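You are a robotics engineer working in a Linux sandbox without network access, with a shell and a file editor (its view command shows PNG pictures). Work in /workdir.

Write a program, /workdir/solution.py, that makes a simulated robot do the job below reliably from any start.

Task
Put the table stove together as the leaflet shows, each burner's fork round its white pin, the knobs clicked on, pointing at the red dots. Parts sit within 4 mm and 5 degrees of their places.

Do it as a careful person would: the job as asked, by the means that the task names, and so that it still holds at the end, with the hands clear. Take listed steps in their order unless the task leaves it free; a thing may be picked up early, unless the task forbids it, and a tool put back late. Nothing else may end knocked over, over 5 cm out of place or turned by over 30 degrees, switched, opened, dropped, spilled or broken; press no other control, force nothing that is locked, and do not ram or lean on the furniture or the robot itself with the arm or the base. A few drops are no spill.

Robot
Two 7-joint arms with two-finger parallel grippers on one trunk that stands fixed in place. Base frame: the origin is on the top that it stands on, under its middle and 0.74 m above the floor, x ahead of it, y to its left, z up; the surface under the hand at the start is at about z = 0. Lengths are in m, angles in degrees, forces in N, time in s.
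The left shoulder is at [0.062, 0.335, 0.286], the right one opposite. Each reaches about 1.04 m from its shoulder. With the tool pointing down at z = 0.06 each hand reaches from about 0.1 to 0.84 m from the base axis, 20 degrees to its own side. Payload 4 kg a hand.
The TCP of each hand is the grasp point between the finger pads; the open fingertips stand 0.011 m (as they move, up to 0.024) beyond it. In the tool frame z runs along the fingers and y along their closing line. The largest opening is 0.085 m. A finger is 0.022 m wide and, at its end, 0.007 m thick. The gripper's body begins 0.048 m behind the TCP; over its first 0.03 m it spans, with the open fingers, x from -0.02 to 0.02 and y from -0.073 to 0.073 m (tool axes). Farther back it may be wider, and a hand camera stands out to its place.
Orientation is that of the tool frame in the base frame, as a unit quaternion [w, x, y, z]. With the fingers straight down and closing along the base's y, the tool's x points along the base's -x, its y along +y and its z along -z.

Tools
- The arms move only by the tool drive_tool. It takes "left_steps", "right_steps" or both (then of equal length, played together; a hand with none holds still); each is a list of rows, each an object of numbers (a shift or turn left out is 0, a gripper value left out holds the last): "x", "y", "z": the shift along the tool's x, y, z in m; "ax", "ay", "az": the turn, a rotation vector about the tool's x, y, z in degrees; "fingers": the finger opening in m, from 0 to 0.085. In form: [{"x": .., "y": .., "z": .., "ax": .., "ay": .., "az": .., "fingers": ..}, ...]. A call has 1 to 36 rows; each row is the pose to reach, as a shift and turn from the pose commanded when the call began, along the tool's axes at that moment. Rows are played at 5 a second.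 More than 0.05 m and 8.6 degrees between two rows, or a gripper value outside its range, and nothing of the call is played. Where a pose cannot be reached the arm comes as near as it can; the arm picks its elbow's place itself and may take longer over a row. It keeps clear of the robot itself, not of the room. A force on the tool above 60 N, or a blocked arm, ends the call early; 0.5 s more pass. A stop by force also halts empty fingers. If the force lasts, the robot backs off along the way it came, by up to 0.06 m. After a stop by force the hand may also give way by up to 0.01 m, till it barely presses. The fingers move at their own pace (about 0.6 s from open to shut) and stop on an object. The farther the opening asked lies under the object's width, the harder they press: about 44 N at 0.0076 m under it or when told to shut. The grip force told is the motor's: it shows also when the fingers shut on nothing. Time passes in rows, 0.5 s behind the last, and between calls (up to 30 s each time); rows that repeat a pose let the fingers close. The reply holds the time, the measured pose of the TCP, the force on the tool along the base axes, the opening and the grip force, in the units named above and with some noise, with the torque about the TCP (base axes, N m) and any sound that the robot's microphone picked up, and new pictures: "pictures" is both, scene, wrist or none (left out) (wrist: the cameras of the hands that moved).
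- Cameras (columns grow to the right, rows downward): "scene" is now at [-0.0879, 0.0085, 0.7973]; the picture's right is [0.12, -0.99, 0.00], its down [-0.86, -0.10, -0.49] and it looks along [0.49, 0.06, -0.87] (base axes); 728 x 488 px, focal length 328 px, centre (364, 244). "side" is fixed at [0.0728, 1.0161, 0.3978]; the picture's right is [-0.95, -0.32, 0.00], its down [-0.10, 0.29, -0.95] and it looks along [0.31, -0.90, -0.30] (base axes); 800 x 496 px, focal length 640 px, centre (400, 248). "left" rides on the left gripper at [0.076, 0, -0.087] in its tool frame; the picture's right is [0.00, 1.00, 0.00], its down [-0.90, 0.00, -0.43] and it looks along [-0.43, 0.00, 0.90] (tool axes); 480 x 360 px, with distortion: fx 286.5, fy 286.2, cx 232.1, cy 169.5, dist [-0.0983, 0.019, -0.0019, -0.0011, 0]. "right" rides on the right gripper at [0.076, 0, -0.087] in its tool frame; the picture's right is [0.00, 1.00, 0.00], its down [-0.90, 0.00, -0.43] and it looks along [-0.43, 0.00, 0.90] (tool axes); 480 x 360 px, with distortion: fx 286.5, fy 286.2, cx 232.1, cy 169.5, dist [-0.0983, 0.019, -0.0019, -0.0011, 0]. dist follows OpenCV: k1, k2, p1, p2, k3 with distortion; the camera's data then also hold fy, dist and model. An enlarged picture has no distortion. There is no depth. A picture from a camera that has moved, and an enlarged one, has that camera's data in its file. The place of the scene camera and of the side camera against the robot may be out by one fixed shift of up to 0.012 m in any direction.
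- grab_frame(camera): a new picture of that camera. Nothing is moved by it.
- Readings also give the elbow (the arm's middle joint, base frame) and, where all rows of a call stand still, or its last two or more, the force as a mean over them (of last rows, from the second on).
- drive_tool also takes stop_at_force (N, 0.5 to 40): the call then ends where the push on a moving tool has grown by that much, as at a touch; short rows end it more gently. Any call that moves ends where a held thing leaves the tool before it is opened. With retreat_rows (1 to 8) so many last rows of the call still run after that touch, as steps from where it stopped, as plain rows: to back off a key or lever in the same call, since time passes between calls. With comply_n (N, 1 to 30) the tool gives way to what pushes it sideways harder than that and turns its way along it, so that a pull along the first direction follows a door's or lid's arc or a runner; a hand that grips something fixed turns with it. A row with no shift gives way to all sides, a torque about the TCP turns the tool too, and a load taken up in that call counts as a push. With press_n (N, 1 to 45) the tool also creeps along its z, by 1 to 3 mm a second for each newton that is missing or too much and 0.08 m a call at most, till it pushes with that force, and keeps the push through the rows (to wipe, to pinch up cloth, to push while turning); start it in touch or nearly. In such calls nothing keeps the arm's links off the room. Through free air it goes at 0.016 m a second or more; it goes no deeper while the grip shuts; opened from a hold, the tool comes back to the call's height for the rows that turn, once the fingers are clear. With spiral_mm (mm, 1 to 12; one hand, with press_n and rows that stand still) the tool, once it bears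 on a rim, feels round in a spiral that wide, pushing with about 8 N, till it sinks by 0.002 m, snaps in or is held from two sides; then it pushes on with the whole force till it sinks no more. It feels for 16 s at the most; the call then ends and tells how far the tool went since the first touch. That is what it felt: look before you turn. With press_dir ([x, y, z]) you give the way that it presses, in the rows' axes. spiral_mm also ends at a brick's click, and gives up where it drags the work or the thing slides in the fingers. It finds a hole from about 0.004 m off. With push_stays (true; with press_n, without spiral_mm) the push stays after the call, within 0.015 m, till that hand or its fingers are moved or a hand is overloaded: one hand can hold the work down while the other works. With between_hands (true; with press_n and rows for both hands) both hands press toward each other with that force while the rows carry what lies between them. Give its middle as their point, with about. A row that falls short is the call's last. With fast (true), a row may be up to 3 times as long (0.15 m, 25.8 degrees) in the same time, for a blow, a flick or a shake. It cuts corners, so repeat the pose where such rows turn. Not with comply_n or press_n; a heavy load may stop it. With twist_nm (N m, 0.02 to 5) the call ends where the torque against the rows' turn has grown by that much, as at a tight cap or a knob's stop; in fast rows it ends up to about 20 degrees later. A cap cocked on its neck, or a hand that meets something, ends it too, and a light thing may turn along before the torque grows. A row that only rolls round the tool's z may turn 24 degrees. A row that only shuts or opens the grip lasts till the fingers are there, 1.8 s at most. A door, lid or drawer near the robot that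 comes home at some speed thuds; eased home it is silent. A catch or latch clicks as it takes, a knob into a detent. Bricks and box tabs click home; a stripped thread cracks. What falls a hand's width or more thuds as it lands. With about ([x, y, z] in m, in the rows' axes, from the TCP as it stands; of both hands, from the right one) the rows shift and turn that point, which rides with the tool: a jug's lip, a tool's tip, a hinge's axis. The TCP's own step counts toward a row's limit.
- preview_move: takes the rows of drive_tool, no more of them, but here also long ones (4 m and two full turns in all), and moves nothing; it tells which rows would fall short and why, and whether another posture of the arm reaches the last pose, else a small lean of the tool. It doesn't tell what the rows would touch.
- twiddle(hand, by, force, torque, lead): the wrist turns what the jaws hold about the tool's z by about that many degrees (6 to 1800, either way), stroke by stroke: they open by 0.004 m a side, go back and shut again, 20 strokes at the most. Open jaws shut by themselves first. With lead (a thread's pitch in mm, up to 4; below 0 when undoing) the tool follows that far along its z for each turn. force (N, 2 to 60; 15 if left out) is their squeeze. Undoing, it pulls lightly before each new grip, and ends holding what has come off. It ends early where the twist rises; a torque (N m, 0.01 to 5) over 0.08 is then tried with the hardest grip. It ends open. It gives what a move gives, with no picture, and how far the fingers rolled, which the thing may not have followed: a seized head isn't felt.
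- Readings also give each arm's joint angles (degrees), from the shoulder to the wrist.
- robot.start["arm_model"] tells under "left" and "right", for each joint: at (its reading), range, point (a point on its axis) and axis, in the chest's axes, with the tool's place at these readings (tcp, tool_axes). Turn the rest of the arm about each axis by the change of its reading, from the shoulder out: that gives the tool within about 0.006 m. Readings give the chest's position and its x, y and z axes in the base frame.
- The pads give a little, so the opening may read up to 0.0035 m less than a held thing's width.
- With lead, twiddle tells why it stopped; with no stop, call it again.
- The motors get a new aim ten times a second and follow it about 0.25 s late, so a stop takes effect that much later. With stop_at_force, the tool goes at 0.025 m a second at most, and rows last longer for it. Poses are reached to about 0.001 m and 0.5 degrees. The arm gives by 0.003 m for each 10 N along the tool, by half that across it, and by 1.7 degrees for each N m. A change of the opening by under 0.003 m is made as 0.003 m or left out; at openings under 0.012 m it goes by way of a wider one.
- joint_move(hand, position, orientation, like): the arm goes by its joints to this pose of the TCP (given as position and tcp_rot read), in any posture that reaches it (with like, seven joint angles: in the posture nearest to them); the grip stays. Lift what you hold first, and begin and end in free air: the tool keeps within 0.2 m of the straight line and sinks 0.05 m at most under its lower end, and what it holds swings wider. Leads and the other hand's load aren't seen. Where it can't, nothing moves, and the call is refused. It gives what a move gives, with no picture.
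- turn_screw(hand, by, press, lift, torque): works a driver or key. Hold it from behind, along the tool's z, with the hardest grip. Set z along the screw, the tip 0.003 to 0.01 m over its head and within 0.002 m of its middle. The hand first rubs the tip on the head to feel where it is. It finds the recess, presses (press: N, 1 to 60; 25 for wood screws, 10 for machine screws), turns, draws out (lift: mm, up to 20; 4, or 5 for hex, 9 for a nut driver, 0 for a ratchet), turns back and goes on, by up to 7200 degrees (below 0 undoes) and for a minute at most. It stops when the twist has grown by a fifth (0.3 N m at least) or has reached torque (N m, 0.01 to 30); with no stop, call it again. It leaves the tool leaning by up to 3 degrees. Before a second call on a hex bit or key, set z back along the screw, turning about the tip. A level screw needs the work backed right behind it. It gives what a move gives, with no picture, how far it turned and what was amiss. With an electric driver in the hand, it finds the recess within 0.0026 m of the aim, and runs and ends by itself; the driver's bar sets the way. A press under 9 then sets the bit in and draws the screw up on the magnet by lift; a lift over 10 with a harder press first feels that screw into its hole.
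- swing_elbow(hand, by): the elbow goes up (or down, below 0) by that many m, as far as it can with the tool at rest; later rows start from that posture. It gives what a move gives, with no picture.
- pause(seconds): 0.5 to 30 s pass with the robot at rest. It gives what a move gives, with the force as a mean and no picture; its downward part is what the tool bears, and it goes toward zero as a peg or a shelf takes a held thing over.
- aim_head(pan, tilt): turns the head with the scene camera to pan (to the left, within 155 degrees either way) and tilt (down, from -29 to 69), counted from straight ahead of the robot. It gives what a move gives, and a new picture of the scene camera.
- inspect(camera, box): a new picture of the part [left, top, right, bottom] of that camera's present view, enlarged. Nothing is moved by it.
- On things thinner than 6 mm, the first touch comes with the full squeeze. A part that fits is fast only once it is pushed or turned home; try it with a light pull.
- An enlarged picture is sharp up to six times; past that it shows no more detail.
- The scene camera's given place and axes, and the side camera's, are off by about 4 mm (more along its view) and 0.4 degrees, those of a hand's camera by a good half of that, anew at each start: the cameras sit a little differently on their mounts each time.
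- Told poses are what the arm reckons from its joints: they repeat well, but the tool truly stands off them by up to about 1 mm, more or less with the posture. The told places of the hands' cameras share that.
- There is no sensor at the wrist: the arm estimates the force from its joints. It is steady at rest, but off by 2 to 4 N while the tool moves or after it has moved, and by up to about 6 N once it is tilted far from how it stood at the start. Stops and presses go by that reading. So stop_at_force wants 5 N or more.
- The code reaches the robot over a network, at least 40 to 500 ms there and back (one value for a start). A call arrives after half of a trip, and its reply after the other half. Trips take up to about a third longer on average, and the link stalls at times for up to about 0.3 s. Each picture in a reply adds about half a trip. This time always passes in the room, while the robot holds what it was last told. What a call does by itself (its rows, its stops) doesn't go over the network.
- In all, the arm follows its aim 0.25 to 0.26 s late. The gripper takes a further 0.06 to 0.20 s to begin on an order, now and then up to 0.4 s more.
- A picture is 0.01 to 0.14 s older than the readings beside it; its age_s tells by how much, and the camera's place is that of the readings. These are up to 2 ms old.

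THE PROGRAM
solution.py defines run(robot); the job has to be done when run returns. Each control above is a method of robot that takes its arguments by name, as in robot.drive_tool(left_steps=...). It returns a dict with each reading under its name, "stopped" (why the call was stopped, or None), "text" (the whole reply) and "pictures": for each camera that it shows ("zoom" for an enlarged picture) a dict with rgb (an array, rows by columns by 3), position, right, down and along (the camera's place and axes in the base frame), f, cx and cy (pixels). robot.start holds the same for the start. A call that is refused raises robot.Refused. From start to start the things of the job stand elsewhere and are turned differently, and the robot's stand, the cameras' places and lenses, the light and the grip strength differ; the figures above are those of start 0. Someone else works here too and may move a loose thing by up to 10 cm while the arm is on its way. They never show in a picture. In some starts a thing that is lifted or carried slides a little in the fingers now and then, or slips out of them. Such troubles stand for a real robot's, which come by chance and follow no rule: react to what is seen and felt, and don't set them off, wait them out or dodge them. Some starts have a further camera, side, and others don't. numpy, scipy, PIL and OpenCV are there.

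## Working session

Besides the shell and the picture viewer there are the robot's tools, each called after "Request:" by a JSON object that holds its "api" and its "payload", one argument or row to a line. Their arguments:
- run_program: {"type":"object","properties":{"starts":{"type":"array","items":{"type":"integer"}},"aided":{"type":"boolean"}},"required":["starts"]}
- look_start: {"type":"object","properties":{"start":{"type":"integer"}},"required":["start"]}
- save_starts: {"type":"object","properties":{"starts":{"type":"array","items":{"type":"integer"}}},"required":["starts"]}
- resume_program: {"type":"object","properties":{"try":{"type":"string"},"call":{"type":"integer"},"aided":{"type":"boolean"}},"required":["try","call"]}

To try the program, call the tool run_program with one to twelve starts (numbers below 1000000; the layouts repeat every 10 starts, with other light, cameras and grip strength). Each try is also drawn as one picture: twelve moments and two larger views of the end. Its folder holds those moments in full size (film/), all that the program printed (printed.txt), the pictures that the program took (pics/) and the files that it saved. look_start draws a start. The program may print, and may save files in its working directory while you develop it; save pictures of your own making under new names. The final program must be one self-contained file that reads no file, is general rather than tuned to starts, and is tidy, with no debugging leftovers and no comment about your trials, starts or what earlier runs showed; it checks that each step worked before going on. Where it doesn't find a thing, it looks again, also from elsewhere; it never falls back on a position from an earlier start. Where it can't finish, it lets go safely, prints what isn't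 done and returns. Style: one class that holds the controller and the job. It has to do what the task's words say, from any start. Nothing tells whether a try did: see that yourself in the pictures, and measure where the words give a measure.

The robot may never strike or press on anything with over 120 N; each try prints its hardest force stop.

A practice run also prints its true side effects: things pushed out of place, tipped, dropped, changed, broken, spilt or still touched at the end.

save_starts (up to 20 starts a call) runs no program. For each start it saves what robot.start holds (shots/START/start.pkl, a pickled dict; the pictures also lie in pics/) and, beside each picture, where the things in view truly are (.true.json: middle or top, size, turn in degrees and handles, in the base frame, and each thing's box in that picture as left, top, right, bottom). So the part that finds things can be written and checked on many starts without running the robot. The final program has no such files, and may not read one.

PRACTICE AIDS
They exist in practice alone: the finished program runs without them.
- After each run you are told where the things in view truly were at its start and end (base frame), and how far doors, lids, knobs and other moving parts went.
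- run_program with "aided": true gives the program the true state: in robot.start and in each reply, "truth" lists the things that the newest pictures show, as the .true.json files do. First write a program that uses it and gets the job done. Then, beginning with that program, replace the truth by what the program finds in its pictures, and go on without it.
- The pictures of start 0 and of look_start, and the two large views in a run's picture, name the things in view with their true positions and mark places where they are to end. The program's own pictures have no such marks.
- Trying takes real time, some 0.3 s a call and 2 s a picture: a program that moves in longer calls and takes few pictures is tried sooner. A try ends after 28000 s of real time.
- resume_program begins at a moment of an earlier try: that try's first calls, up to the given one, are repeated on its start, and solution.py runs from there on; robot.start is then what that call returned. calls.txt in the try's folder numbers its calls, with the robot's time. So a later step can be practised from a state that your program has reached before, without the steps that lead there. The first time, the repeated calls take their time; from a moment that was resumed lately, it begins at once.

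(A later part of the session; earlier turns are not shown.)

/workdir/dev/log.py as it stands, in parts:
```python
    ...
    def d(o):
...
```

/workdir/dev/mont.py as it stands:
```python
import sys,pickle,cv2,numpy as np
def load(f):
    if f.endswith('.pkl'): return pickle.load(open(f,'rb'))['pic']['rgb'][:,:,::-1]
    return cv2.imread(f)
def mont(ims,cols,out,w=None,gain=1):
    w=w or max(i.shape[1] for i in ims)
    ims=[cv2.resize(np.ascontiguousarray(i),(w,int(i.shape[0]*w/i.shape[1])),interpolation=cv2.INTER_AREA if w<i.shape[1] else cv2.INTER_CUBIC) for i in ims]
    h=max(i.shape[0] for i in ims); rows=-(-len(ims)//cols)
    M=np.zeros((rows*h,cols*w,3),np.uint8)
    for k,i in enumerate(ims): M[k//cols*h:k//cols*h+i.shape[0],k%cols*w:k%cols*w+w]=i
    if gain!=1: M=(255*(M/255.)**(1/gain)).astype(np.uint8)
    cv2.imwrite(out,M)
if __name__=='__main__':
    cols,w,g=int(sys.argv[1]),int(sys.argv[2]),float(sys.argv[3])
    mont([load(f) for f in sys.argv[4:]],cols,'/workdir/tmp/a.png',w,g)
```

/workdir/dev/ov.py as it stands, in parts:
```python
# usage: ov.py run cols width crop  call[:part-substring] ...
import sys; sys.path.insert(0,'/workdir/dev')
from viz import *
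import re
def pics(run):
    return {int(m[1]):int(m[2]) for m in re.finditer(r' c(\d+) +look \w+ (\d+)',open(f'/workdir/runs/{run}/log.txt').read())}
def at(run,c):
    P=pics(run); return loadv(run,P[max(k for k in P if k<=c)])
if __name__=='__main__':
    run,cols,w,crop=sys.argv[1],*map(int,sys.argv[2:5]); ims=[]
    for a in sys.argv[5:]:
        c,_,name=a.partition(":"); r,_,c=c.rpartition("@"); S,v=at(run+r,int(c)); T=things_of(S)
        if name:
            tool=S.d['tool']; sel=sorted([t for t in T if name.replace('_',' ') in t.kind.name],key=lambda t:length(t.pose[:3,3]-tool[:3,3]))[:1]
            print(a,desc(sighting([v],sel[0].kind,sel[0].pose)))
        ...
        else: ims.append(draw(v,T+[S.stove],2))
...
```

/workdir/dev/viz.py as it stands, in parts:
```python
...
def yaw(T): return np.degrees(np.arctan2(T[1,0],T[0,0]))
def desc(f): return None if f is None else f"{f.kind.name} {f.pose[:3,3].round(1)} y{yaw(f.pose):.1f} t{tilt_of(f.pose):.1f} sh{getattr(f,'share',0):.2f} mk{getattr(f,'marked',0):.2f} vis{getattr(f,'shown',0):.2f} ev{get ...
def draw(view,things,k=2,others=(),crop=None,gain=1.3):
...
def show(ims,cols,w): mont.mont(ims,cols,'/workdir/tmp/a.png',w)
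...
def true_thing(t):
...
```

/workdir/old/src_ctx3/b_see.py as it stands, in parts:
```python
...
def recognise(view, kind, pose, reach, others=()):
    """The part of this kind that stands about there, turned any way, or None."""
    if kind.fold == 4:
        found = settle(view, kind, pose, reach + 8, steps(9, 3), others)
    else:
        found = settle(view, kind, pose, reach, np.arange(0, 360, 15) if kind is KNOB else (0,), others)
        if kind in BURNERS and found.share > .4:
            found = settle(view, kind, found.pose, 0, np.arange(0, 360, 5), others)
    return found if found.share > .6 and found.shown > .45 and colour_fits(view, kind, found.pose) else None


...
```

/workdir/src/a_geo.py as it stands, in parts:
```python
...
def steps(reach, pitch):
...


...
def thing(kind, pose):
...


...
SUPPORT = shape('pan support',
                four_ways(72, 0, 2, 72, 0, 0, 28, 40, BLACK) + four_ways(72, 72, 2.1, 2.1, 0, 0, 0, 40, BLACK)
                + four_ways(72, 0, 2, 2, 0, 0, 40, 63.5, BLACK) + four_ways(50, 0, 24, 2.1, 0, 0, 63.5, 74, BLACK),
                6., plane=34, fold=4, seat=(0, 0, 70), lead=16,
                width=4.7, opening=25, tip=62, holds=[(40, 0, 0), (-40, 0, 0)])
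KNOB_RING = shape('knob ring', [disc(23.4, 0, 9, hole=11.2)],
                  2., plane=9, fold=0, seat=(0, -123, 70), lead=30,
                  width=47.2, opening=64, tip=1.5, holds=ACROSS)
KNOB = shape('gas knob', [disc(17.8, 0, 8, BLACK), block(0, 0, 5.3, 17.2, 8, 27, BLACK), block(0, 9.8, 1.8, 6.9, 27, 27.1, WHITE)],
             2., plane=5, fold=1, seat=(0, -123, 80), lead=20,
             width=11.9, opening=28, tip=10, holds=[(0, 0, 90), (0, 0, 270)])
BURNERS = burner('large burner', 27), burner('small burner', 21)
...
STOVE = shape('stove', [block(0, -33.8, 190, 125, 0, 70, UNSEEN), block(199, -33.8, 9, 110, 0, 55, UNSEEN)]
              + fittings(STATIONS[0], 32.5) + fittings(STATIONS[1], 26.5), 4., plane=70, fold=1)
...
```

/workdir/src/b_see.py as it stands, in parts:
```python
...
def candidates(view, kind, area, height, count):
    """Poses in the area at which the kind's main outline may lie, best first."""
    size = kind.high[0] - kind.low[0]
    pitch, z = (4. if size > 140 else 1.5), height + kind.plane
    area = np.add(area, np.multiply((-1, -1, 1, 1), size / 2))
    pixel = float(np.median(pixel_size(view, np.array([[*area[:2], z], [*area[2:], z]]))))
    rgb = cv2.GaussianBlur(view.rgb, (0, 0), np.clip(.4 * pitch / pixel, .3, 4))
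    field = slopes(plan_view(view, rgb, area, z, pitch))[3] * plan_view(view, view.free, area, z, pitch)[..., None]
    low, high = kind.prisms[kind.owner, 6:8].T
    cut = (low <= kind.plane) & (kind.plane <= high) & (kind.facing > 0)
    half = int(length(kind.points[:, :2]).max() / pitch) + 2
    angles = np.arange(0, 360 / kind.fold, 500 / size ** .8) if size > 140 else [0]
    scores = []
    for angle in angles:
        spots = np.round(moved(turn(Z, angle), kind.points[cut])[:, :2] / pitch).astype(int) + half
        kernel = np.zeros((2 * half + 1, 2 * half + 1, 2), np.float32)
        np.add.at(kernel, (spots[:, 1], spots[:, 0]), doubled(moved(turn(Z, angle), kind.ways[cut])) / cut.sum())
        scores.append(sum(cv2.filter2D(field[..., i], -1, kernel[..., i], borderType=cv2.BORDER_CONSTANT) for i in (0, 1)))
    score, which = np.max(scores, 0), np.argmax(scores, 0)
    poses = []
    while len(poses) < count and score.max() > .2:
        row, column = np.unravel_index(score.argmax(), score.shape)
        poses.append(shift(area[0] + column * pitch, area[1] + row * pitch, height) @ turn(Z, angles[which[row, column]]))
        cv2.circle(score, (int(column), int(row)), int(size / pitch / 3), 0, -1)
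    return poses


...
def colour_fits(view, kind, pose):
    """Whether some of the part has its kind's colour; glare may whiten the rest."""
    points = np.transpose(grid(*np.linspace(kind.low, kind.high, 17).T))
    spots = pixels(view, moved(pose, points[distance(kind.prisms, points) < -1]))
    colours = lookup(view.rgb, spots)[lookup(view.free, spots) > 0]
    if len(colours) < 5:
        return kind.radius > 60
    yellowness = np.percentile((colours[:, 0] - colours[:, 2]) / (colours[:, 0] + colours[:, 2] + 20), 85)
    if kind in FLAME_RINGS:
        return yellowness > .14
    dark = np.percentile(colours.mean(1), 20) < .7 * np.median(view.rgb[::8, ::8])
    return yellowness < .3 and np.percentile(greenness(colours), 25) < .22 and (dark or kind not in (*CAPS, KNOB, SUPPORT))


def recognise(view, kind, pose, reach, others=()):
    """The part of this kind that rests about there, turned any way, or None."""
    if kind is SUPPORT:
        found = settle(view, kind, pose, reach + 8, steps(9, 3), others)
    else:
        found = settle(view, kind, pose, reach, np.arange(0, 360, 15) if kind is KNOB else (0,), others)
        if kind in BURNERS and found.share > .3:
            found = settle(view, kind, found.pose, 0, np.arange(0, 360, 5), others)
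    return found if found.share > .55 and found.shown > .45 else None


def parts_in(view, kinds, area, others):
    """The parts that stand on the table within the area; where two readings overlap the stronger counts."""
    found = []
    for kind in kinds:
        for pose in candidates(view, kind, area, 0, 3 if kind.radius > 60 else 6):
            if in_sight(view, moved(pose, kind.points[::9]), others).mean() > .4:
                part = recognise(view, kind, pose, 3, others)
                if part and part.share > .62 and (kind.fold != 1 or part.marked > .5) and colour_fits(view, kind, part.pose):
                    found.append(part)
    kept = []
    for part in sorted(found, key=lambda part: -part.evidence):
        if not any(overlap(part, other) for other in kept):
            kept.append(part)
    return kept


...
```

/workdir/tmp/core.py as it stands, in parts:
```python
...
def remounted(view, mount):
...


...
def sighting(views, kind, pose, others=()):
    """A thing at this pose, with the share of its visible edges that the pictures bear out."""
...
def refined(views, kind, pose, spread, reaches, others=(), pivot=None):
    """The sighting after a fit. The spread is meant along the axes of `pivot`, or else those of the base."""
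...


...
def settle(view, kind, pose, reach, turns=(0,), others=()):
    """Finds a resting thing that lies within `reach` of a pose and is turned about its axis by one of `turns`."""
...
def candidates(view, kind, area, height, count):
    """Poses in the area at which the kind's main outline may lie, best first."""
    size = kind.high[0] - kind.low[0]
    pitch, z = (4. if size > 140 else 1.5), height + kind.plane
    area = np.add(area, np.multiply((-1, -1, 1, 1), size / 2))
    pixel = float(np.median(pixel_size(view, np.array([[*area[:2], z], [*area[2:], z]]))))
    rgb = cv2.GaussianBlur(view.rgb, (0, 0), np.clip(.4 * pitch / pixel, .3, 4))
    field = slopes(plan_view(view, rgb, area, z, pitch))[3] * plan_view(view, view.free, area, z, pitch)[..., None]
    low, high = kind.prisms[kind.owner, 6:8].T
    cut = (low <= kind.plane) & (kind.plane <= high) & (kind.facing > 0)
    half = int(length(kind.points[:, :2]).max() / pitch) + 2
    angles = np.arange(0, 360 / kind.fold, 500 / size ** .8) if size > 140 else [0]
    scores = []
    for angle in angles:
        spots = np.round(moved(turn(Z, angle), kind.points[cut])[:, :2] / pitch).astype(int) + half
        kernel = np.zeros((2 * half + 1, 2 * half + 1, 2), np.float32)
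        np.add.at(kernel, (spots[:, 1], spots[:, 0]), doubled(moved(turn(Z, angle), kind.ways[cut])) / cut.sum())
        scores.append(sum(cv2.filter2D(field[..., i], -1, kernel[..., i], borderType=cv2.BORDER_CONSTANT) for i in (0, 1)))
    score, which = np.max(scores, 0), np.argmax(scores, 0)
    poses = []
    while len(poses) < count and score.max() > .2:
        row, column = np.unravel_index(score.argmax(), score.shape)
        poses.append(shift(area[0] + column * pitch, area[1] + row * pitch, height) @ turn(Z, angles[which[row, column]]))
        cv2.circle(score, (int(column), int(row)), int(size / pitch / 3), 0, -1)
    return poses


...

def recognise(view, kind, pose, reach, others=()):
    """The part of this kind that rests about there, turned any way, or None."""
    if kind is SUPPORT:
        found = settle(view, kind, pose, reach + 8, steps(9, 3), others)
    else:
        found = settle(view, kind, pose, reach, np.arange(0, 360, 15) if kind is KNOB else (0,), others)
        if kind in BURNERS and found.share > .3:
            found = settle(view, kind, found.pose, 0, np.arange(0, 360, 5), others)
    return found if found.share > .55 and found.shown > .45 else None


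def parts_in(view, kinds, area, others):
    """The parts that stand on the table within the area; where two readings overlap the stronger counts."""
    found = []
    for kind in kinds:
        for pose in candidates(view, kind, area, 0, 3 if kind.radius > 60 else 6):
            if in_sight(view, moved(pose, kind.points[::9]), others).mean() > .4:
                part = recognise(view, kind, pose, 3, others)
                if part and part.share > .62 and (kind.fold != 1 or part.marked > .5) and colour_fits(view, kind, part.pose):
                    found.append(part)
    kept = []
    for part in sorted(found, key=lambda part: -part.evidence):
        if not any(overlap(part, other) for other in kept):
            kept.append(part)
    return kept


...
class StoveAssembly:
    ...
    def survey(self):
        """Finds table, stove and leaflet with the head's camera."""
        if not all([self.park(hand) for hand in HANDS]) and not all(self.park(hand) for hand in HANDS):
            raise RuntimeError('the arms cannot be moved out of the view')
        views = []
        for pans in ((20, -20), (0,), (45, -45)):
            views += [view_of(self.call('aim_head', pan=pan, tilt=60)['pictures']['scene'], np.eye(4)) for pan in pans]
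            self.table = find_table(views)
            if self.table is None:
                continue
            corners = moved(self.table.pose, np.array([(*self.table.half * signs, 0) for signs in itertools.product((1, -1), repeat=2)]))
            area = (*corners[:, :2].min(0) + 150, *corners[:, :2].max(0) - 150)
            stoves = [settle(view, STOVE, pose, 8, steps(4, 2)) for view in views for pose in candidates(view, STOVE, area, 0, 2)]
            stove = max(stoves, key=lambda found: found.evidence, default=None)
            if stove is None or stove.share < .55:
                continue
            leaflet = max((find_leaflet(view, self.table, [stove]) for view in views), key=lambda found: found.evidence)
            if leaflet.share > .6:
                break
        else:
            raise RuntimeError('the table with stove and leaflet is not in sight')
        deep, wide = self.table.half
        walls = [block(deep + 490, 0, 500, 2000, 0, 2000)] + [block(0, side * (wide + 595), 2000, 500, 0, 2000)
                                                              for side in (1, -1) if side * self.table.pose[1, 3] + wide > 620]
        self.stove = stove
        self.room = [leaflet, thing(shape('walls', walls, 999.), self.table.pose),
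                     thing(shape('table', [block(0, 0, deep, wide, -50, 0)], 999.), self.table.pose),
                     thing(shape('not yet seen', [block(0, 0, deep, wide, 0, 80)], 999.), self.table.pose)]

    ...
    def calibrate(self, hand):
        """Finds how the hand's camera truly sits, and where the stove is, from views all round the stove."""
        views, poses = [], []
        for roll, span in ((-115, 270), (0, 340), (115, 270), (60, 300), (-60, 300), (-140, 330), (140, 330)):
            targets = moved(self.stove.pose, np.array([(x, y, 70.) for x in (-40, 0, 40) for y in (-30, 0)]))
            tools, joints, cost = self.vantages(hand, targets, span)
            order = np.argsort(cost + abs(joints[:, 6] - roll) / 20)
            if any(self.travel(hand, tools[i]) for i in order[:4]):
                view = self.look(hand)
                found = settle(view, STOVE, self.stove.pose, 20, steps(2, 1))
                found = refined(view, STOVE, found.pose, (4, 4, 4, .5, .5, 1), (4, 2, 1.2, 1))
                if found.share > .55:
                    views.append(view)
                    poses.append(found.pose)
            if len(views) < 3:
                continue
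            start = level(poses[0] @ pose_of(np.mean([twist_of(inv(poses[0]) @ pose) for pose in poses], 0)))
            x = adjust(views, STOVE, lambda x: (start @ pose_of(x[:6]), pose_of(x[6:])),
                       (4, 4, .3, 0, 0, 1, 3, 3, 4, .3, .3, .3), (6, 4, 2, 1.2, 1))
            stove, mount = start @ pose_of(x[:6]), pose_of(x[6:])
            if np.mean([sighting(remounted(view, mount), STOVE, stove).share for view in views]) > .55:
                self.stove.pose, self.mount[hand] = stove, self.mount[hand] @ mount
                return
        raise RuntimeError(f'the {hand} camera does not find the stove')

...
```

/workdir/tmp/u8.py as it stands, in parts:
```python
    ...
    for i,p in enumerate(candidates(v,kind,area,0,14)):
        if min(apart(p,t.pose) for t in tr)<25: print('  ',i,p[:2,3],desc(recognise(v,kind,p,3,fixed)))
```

View /workdir/tmp/a.png

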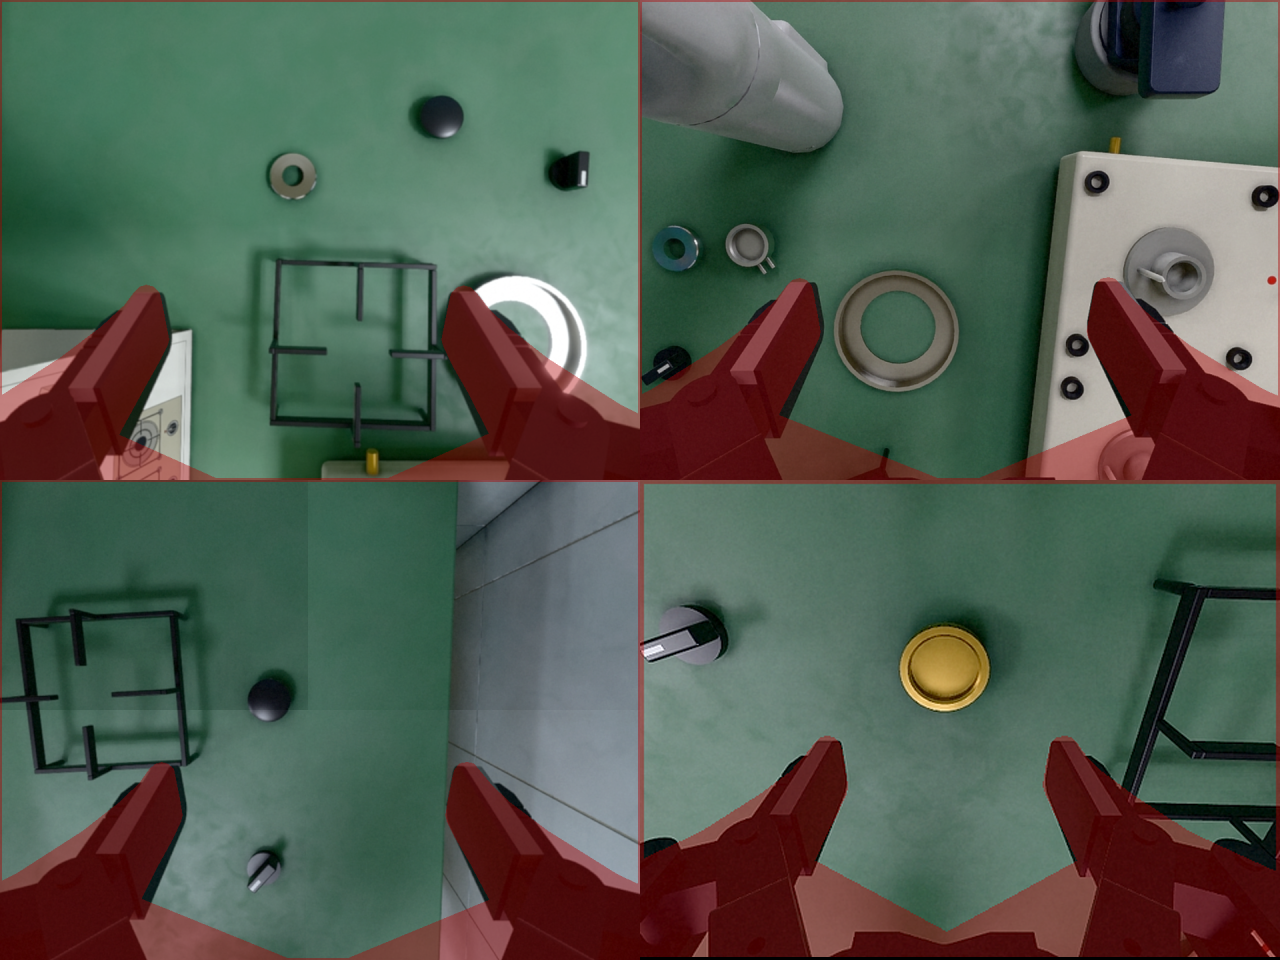

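```bash
cd /workdir && cat > dev/ed.py <<'EOF'
def sub(path, old, new):
    s=open(path).read(); assert s.count(old)==1, (s.count(old), path, old)
    open(path,'w').write(s.replace(old,new))
def between(path, start, end, new):
    s=open(path).read(); assert s.count(start)==1, (s.count(start), start); a=s.index(start); b=s.index(end,a+1) if end else len(s)
    open(path,'w').write(s[:a]+new+s[b:])
A,B,C,D=('/workdir/src/'+n for n in ('a_geo.py','b_see.py','c_ctl.py','d_job.py'))
EOF
python3 - <<'EOF'
import sys; sys.path.insert(0,'dev')
from ed import *
sub(B,"score.max() > .2","score.max() > .1")
sub(B,"500 / size ** .8","330 / size ** .8")
sub(B,"np.arange(0, 360, 5), others)","np.arange(0, 360, 2), others)")
sub(B,"recognise(view, kind, pose, 3, others)","recognise(view, kind, pose, 7, others)")
sub(B,"pose, reach + 8, steps(9, 3)","pose, reach + 6, steps(9, 3)")
sub(B,"""        if kind in BURNERS and found.share > .3:
""","""        if kind in BURNERS and found.share > .4:
""")
sub(B,"return yellowness < .3 and","return (yellowness < .3 or kind is KNOB_RING) and")
EOF
dev/build.sh dev/log.py; sed -i 's/recognise(v,kind,p,3,fixed)/recognise(v,kind,p,7,fixed)/' tmp/u8.py
time python3 tmp/u8.py 011_start0:35:knob_ring 011_start0:58:small_burner_cap 011_start0:76:large_burner_cap 011_start0:278:gas_knob 012_start2:39:large_burner_cap 012_start2:113:large_burner 012_start2:164:gas_knob 012_start3:33:pan_support 012_start3:33:gas_knob 012_start3:53:large_burner 013_start5:41:gas_knob 013_start6:39:drip_pan 013_start8:29:gas_knob 013_start5:91:large_burner
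```

```text
011_start0:35:knob_ring [ 133. -615.  813. -135.] [array([406., 200.]), array([ 402., -315.])] [372.5  45. ]
   1 [ 403.1 -314.4] knob ring [ 402.9 -314.7    0. ] y0.0 t0.0 sh0.62 mk0.00 vis1.00 ev36
011_start0:58:small_burner_cap [ -67. -635.  653. -135.] [array([ 574., -460.])] [372.5  45. ]
   4 [ 568.8 -466.7] small burner cap [ 576.8 -459.9    0. ] y0.0 t0.0 sh0.86 mk0.00 vis0.90 ev43
   10 [ 571.8 -453.2] small burner cap [ 576.8 -459.9    0. ] y0.0 t0.0 sh0.86 mk0.00 vis0.90 ev43
011_start0:76:large_burner_cap [293.  25. 793. 705.] [array([654., 468.])] [372.5  45. ]
   0 [660.3 466.3] large burner cap [654.3 467.9   0. ] y0.0 t0.0 sh0.85 mk0.00 vis1.00 ev70
   6 [661.8 448.3] None
011_start0:278:gas_knob [ 293. -635.  773. -175.] [array([195., 470.]), array([ 390., -452.])] [372.5  45. ]
012_start2:39:large_burner_cap [ 341. -110.  820.  551.] [array([635., 355.])] [381.9   8.7]
   1 [639.4 353.7] large burner cap [634.8 355.4   0. ] y0.0 t0.0 sh0.90 mk0.00 vis1.00 ev79
   5 [640.9 335.7] None
012_start2:113:large_burner [-40. 306. 520. 589.] [array([203.7, 491. ])] [381.9   8.7]
   0 [203.  490.9] large burner [203. 491.   0.] y-155.9 t0.0 sh0.92 mk0.88 vis1.00 ev157
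   3 [210.5 507.4] None
   9 [192.5 505.9] None
012_start2:164:gas_knob [220.  89. 581. 588.] [array([436., 545.]), array([ 322., -412.])] [381.9   8.7]
   5 [443.5 531.3] None
   13 [445.  541.8] gas knob [435.6 543.9   0. ] y34.0 t0.0 sh0.79 mk0.92 vis0.95 ev63
012_start3:33:pan_support [ 142. -910.  822. -430.] [array([501.,  41.]), array([ 452., -555.])] [ 382.5 -250. ]
012_start3:33:gas_knob [ 142. -910.  822. -430.] [array([305., 334.]), array([ 226., -720.])] [ 382.5 -250. ]
   0 [ 231.2 -720.8] None
   7 [ 220.7 -722.3] None
012_start3:53:large_burner [ 162. -110.  822.  390.] [array([215.9, 163.1])] [ 382.5 -250. ]
   1 [221. 166.] large burner [216.5 162.2   0. ] y-158.3 t0.0 sh0.85 mk0.90 vis0.94 ev124
013_start5:41:gas_knob [ -42. -513.  458.  147.] [array([248., 527.]), array([ 330., -477.])] [377.5  47.5]
013_start6:39:drip_pan [ -98. -964.  384. -283.] [array([200.,  34.]), array([ 249., -572.])] [ 339.  -298.6]
   0 [ 254.3 -575.9] drip pan [ 248.9 -571.9    0. ] y0.0 t0.0 sh1.00 mk0.00 vis1.00 ev238
013_start8:29:gas_knob [ 143. -715.  823. -235.] [array([258., 427.]), array([ 240., -549.])] [382.5 -55. ]
   0 [ 244.7 -548.3] gas knob [ 238.4 -550.2    0. ] y-137.7 t0.0 sh0.89 mk0.96 vis1.00 ev90
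   9 [ 232.7 -551.3] gas knob [ 238.4 -550.2    0. ] y-137.7 t0.0 sh0.89 mk0.96 vis1.00 ev90
013_start5:91:large_burner [-62. 267. 438. 667.] [array([110.1, 526.9])] [377.5  47.5]
   0 [110. 530.] large burner [110.5 529.8   0. ] y-135.3 t0.0 sh0.75 mk0.30 vis1.00 ev100
   3 [111.5 548. ] None
real	0m10.295s
user	0m8.316s
sys	0m2.214s
```

```bash
cd /workdir && cat > tmp/u9.py <<'EOF'
import sys; sys.path.insert(0,'/workdir/dev')
from viz import *
from ov import *
S,v=at('012_start3',33)
for p in candidates(v,SUPPORT,(142,-910,822,-430),0,5): print(p[:2,3],yaw(p),desc(settle(v,SUPPORT,p,13,steps(9,3))))
im1=draw(v,[thing(SUPPORT,p) for p in candidates(v,SUPPORT,(142,-910,822,-430),0,1)],1)
S,v=at('013_start5',91); t=[true_thing(t) for t in S.d['truth'] if t['name']=='large burner'][0]; print(desc(t))
f=recognise(v,t.kind,t.pose,4)
show([im1,draw(v,[f],4,crop=200,gain=1.2)],2,640)
EOF
python3 tmp/u9.py
```

```text
[ 475.9 -564.1] 0.0 pan support [ 469.7 -556.2    0. ] y-1.6 t0.0 sh0.41 mk0.00 vis1.00 ev-68
[ 247.9 -812.1] 0.0 pan support [ 263.1 -815.2    0. ] y-4.5 t0.0 sh0.02 mk0.00 vis0.79 ev-674
[ 715.9 -812.1] 0.0 pan support [ 725.6 -821.8    0. ] y3.0 t0.0 sh0.00 mk0.00 vis0.55 ev-564
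[ 307.9 -544.1] 0.0 pan support [ 304.9 -543.3    0. ] y-3.8 t0.0 sh0.17 mk0.00 vis0.71 ev-387
[ 523.9 -552.1] 0.0 pan support [ 520.5 -558.     0. ] y-2.3 t0.0 sh0.30 mk0.00 vis1.00 ev-254
large burner [110.1 526.9   0.5] y-135.0 t0.0 sh0.00 mk0.00 vis0.00 ev0
```

View /workdir/tmp/a.png

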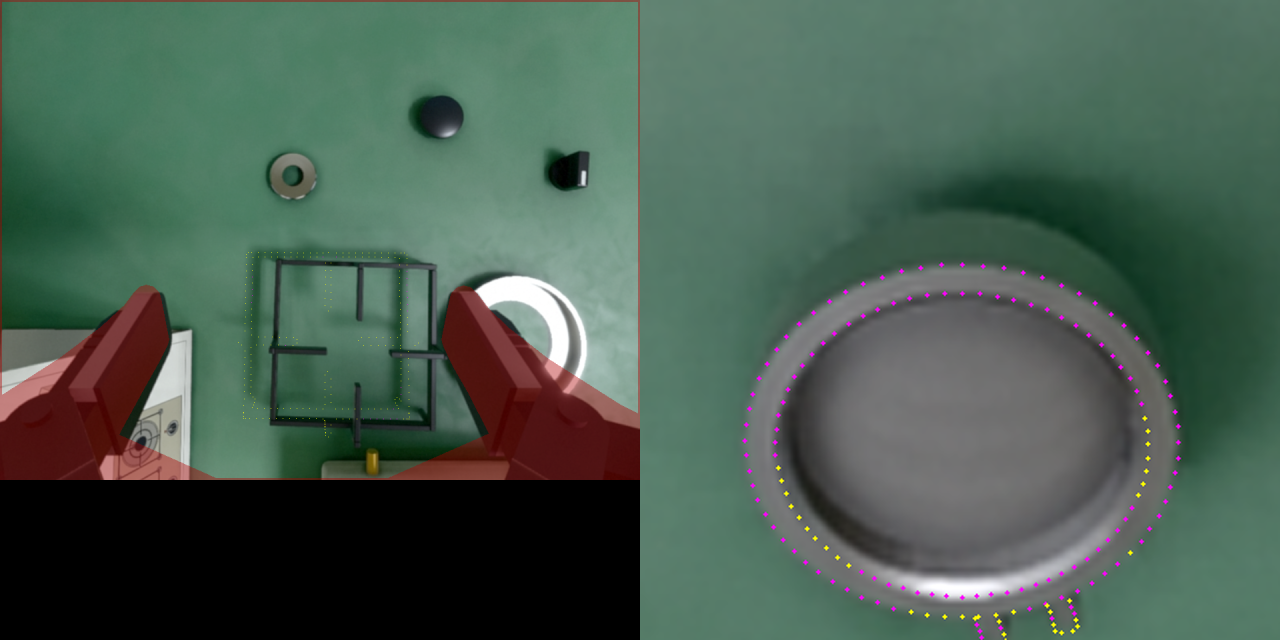

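```bash
cd /workdir && python3 - <<'EOF'
import sys; sys.path.insert(0,'dev')
from ed import *
sub(B,"int(size / pitch / 3), 0, -1)","int(14 / pitch), 0, -1)")
sub(B,"candidates(view, kind, area, 0, 3 if kind.radius > 60 else 6)","candidates(view, kind, area, 0, 7)")
between(B,"def recognise(","def parts_in(",'''def recognise(view, kind, pose, reach, others=()):
    """The part of this kind that rests about there, turned any way, or None."""
    if kind is SUPPORT:
        found = settle(view, kind, pose, reach + 6, steps(9, 3), others)
    elif kind is KNOB:
        found = settle(view, kind, pose, reach + 4, np.arange(0, 360, 12), others)
    else:
        found = settle(view, kind, pose, reach, (0,), others)
    if kind in BURNERS and found.share > .4:
        turned = settle(view, kind, found.pose, 0, np.arange(0, 360, 2), others)
        found = turned if turned.marked > .5 else found
    return found if found.share > .55 and found.shown > .45 else None


''')
# stove candidates keep their wide suppression through the count
sub(C,"candidates(view, STOVE, area, 0, 2)]","candidates(view, STOVE, area, 0, 4)]")
sub(C,"refined(view, STOVE, found.pose, (4, 4, 4, .5, .5, 1)","refined([view], STOVE, found.pose, (4, 4, 4, .5, .5, 1)")
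sub(C,"if np.mean([sighting(remounted(view, mount), STOVE, stove).share for view in views]) > .55:","if sighting([remounted(view, mount) for view in views], STOVE, stove).share > .55:")
EOF
grep -n "" runs/013_start6/log.txt | sed -n 1,60p | cut -c1-200
```

```text
1:   2 c2  travel left <189.8 574.1 368.0 y62.0 t0.0>  -> True err[-0.6 -0.3 -0.1] 0.2 q[ 57  -5   5 100   0  85   0] F[-0.2, -1.0, 0.5] w85.0
2:   5 c5  travel right <189.8 -574.1 368.0 y-62.0 t0.0>  -> True err[-0.5 -0.3 -0.1] 0.2 q[-56  -5  -5 100   0  85   0] F[-0.5, 0.2, -0.3] w85.0
3:  43 c7 survey  -> None [stove<359.6 -266.9 0.0 y-92.4 t0.0>s0.97n266,leaflet<515.5 -264.3 9.2 y-90.2 t61.5>s0.99n140][456.8 707.5]
4:  47 c8  look left 1
5:  49 c10  travel left <356.9 -219.4 226.6 y60.0 t10.0>  -> True err[-0.7  0.1 -0.7] 0.3 q[ -57   43    0   58   -9   74 -115] F[0.5, -0.5, 0.4] w85.0
6:  50 c11  look left 2
7:  52 c12  travel left <346.2 -202.0 302.5 y-60.0 t20.0>  -> True err[ 0.  -0.2  0.2] 0.2 q[-62  27   0  76   0  58  -2] F[1.5, 0.0, 0.4] w85.0
8:  53 c13  look left 3
9:  56 c14  travel left <318.3 -265.2 235.1 y180.0 t5.0>  -> True err[-0.1 -0.1  0.2] 0.0 q[-63  56  -4  31  -2  96 114] F[-0.7, 0.4, -0.3] w85.0
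10:  56 c15  look left 4
11:  57 c15 calibrate left  -> None <351.1 -268.4 -0.0 y-92.7 t0.0>[1.15, 1.82, -1.26, -0.28, -0.1, -0.02]
12:  57 c16  look right 5
13:  60 c18   travel left <189.8 574.1 368.0 y62.0 t0.0>  -> True err[-0.7 -0.3  0.2] 0.1 q[ 60  -5   2 100   0  85   0] F[1.2, 0.3, 1.6] w85.0
14:  62 c19  travel right <350.9 -300.2 232.7 y90.0 t20.0>  -> True err[-0.3  0.2 -0. ] 0.3 q[ -20    6    6  119   22   62 -116] F[-1.3, 0.4, -1.9] w85.0
15:  62 c20  look right 6
16:  65 c21  travel right <440.3 -308.0 286.3 y-0.0 t10.0>  -> True err[-0.6  0.1 -0.5] 0.2 q[ 3 19 -1 89  1 83  2] F[-0.3, 1.0, -1.8] w85.0
17:  65 c22  look right 7
18:  68 c23  travel right <305.4 -239.3 232.7 y-60.0 t20.0>  -> True err[-0.2  0.2  0.6] 0.1 q[ 38   1   5 124 -22  61 115] F[0.0, 2.1, -1.3] w85.0
19:  68 c24  look right 8
20:  69 c24 calibrate right  -> None <351.3 -268.9 -0.3 y-92.7 t0.0>[-1.98, -0.09, 3.12, 0.03, 0.18, -0.13]
21:  74 c25  travel right <333.1 63.8 283.8 y90.0 t30.0>  -> True err[ 0.3 -0.7  0.1] 0.4 q[ 41  12   0 106  31  46 -67] F[-0.6, 0.1, -1.6] w85.0
22:  77 c29  look right 9
23:  96 c29  take_stock right view  -> [] missing [drip pan,small burner,large flame ring,small flame ring,small burner cap,pan support,knob ring,gas knob]
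24: 100 c30  travel right <454.9 -659.6 283.8 y-90.0 t30.0>  -> True err[-0.1 -0.2 -0.2] 0.1 q[-24  20   0  94 -32  57  82] F[0.1, 1.2, -2.0] w85.0
25: 103 c34  look right 10
26: 121 c34  take_stock right view  -> [] missing [drip pan,small burner,large flame ring,gas knob]
27: 123 c35  travel right <200.7 -631.7 283.8 y180.0 t30.0>  -> True err[ 0.4 -0.2  0. ] 0.2 q[-42  19  -4  96 -20  87 138] F[0.1, 1.4, 0.0] w85.0
28: 126 c39  look right 11
29: 144 c39  take_stock right view  -> [] missing [drip pan,large flame ring]
30: 150 c41  travel right <192.6 28.2 283.8 y180.0 t30.0>  -> True err[-0.1 -0.1  0.3] 0.4 q[  50   24    1   89   22   88 -133] F[0.3, 1.0, -1.2] w85.0
31: 152 c45  look right 12
32: 171 c45  take_stock right view  -> [] missing [drip pan]
33: 176 c46  travel right <477.3 34.6 283.8 y-0.0 t30.0>  -> True err[ 0.4  0.2 -0.6] 0.2 q[ 55  22  -1  91 -30  52  70] F[-0.3, -0.3, -2.7] w85.0
34: 178 c50  look right 13
35: 184 c50  take_stock right view  -> [] missing [drip pan]
36: 187 c51  travel right <450.9 -329.6 283.8 y-90.0 t30.0>  -> True err[-0.3  0.2  0.1] 0.0 q[ 22  19  -1  96 -28  78 120] F[0.7, 1.1, -1.9] w85.0
37: 188 c55  look right 14
38: 190 c55  take_stock right view  -> [] missing []
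39: 190 c55 search [drip pan,large burner,small burner,large flame ring,small flame ring,large burner cap,small burner cap,pan support,knob ring,gas knob]  -> True [pan support<591.3 150.3 0.0 y58.5 t
40: 190 c55 > fit_part drip pan 0
41: 191 c55  plan drip pan<200.0 34.5 0.0 y0.0 t0.0>s0.83n144 0  -> plan right c0.7 lean-0 spotNone 
42: 192 c55  plan drip pan<249.6 -572.9 0.0 y0.0 t0.0>s1.00n125 0  -> plan right c0.8 lean-0 spotNone 
43: 193 c55   plan drip pan<200.0 34.5 0.0 y0.0 t0.0>s0.83n144 0  -> plan right c0.7 lean-0 spotNone 
44: 194 c56   fingers right 22  -> None w22.3
45: 196 c57   travel right <254.1 3.3 131.6 y60.0 t0.0>  -> True err[ 0.1 -0.3 -0.2] 0.3 q[ 58  24   2 113  -1  43   1] F[-0.1, -0.2, -1.8] w22.3
46: 197 c58   look right 15
47: 197 c58   take_stock right view  -> [] missing []
48: 197 c58   measure right drip pan<200.2 34.4 0.0 y0.0 t0.0>s0.99n139 4 view  -> True drip pan<200.2 34.4 0.0 y0.0 t0.0>s0.99n139
49: 198 c58   plan drip pan<200.2 34.4 0.0 y0.0 t0.0>s0.99n139 0  -> plan right c0.5 lean-0 spotNone 
50: 198 c59   slide right <254.3 3.1 71.6 y60.0 t0.0>  -> True err[-0.1 -0.3 -0.4] 0.1 q[ 58  31   2 116  -2  32   1] F[-0.6, -0.2, -2.1] w22.3
51: 199 c60   look right 16
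52: 199 c60   measure right drip pan<200.8 34.3 0.0 y0.0 t0.0>s0.99n132 2 view  -> True drip pan<200.8 34.3 0.0 y0.0 t0.0>s0.99n132
53: 201 c61   slide right <254.9 3.1 53.6 y60.0 t0.0>  -> True err[ 0.4 -0.3  0.1] 0.0 q[ 58  34   2 117  -2  29   1] F[-0.2, 0.4, -1.0] w22.3
54: 201 c62   slide right <254.9 3.1 31.6 y60.0 t0.0> {'stop_at_force': 9} -> True err[-0.5 -0.6 -0.2] 0.0 q[ 58  36   2 118  -2  26   1] F[-0.4, 0.1, -0.3] w22.3
55: 202 c63   fingers right 0  -> None w5.2
56: 203 c64   look right 17
57: 203 c64   find_in_hand view  -> True s0.89 change[-0.2  0.7 -0.4][ 0.   0.1 -0. ] E[ 0.  -0.1  0.7] tt0/0
58: 203 c65   slide right <254.9 3.1 71.6 y60.0 t0.0>  -> True err[-0.1 -0.1  0.7] 0.0 q[ 58  31   2 116  -2  32   1] F[-0.4, 0.8, -2.0] w5.2
59: 203 c65  pick drip pan<200.8 34.3 0.0 y0.0 t0.0>s0.99n132 0  -> True 
60: 206 c68   travel right <384.2 -231.8 158.9 y27.3 t0.1>  -> True err[ 0.4 -0.2 -0.3] 0.1 q[ 16  16   0 119   0  45 -11] F[-0.5, 0.8, -1.6] w5.2
```

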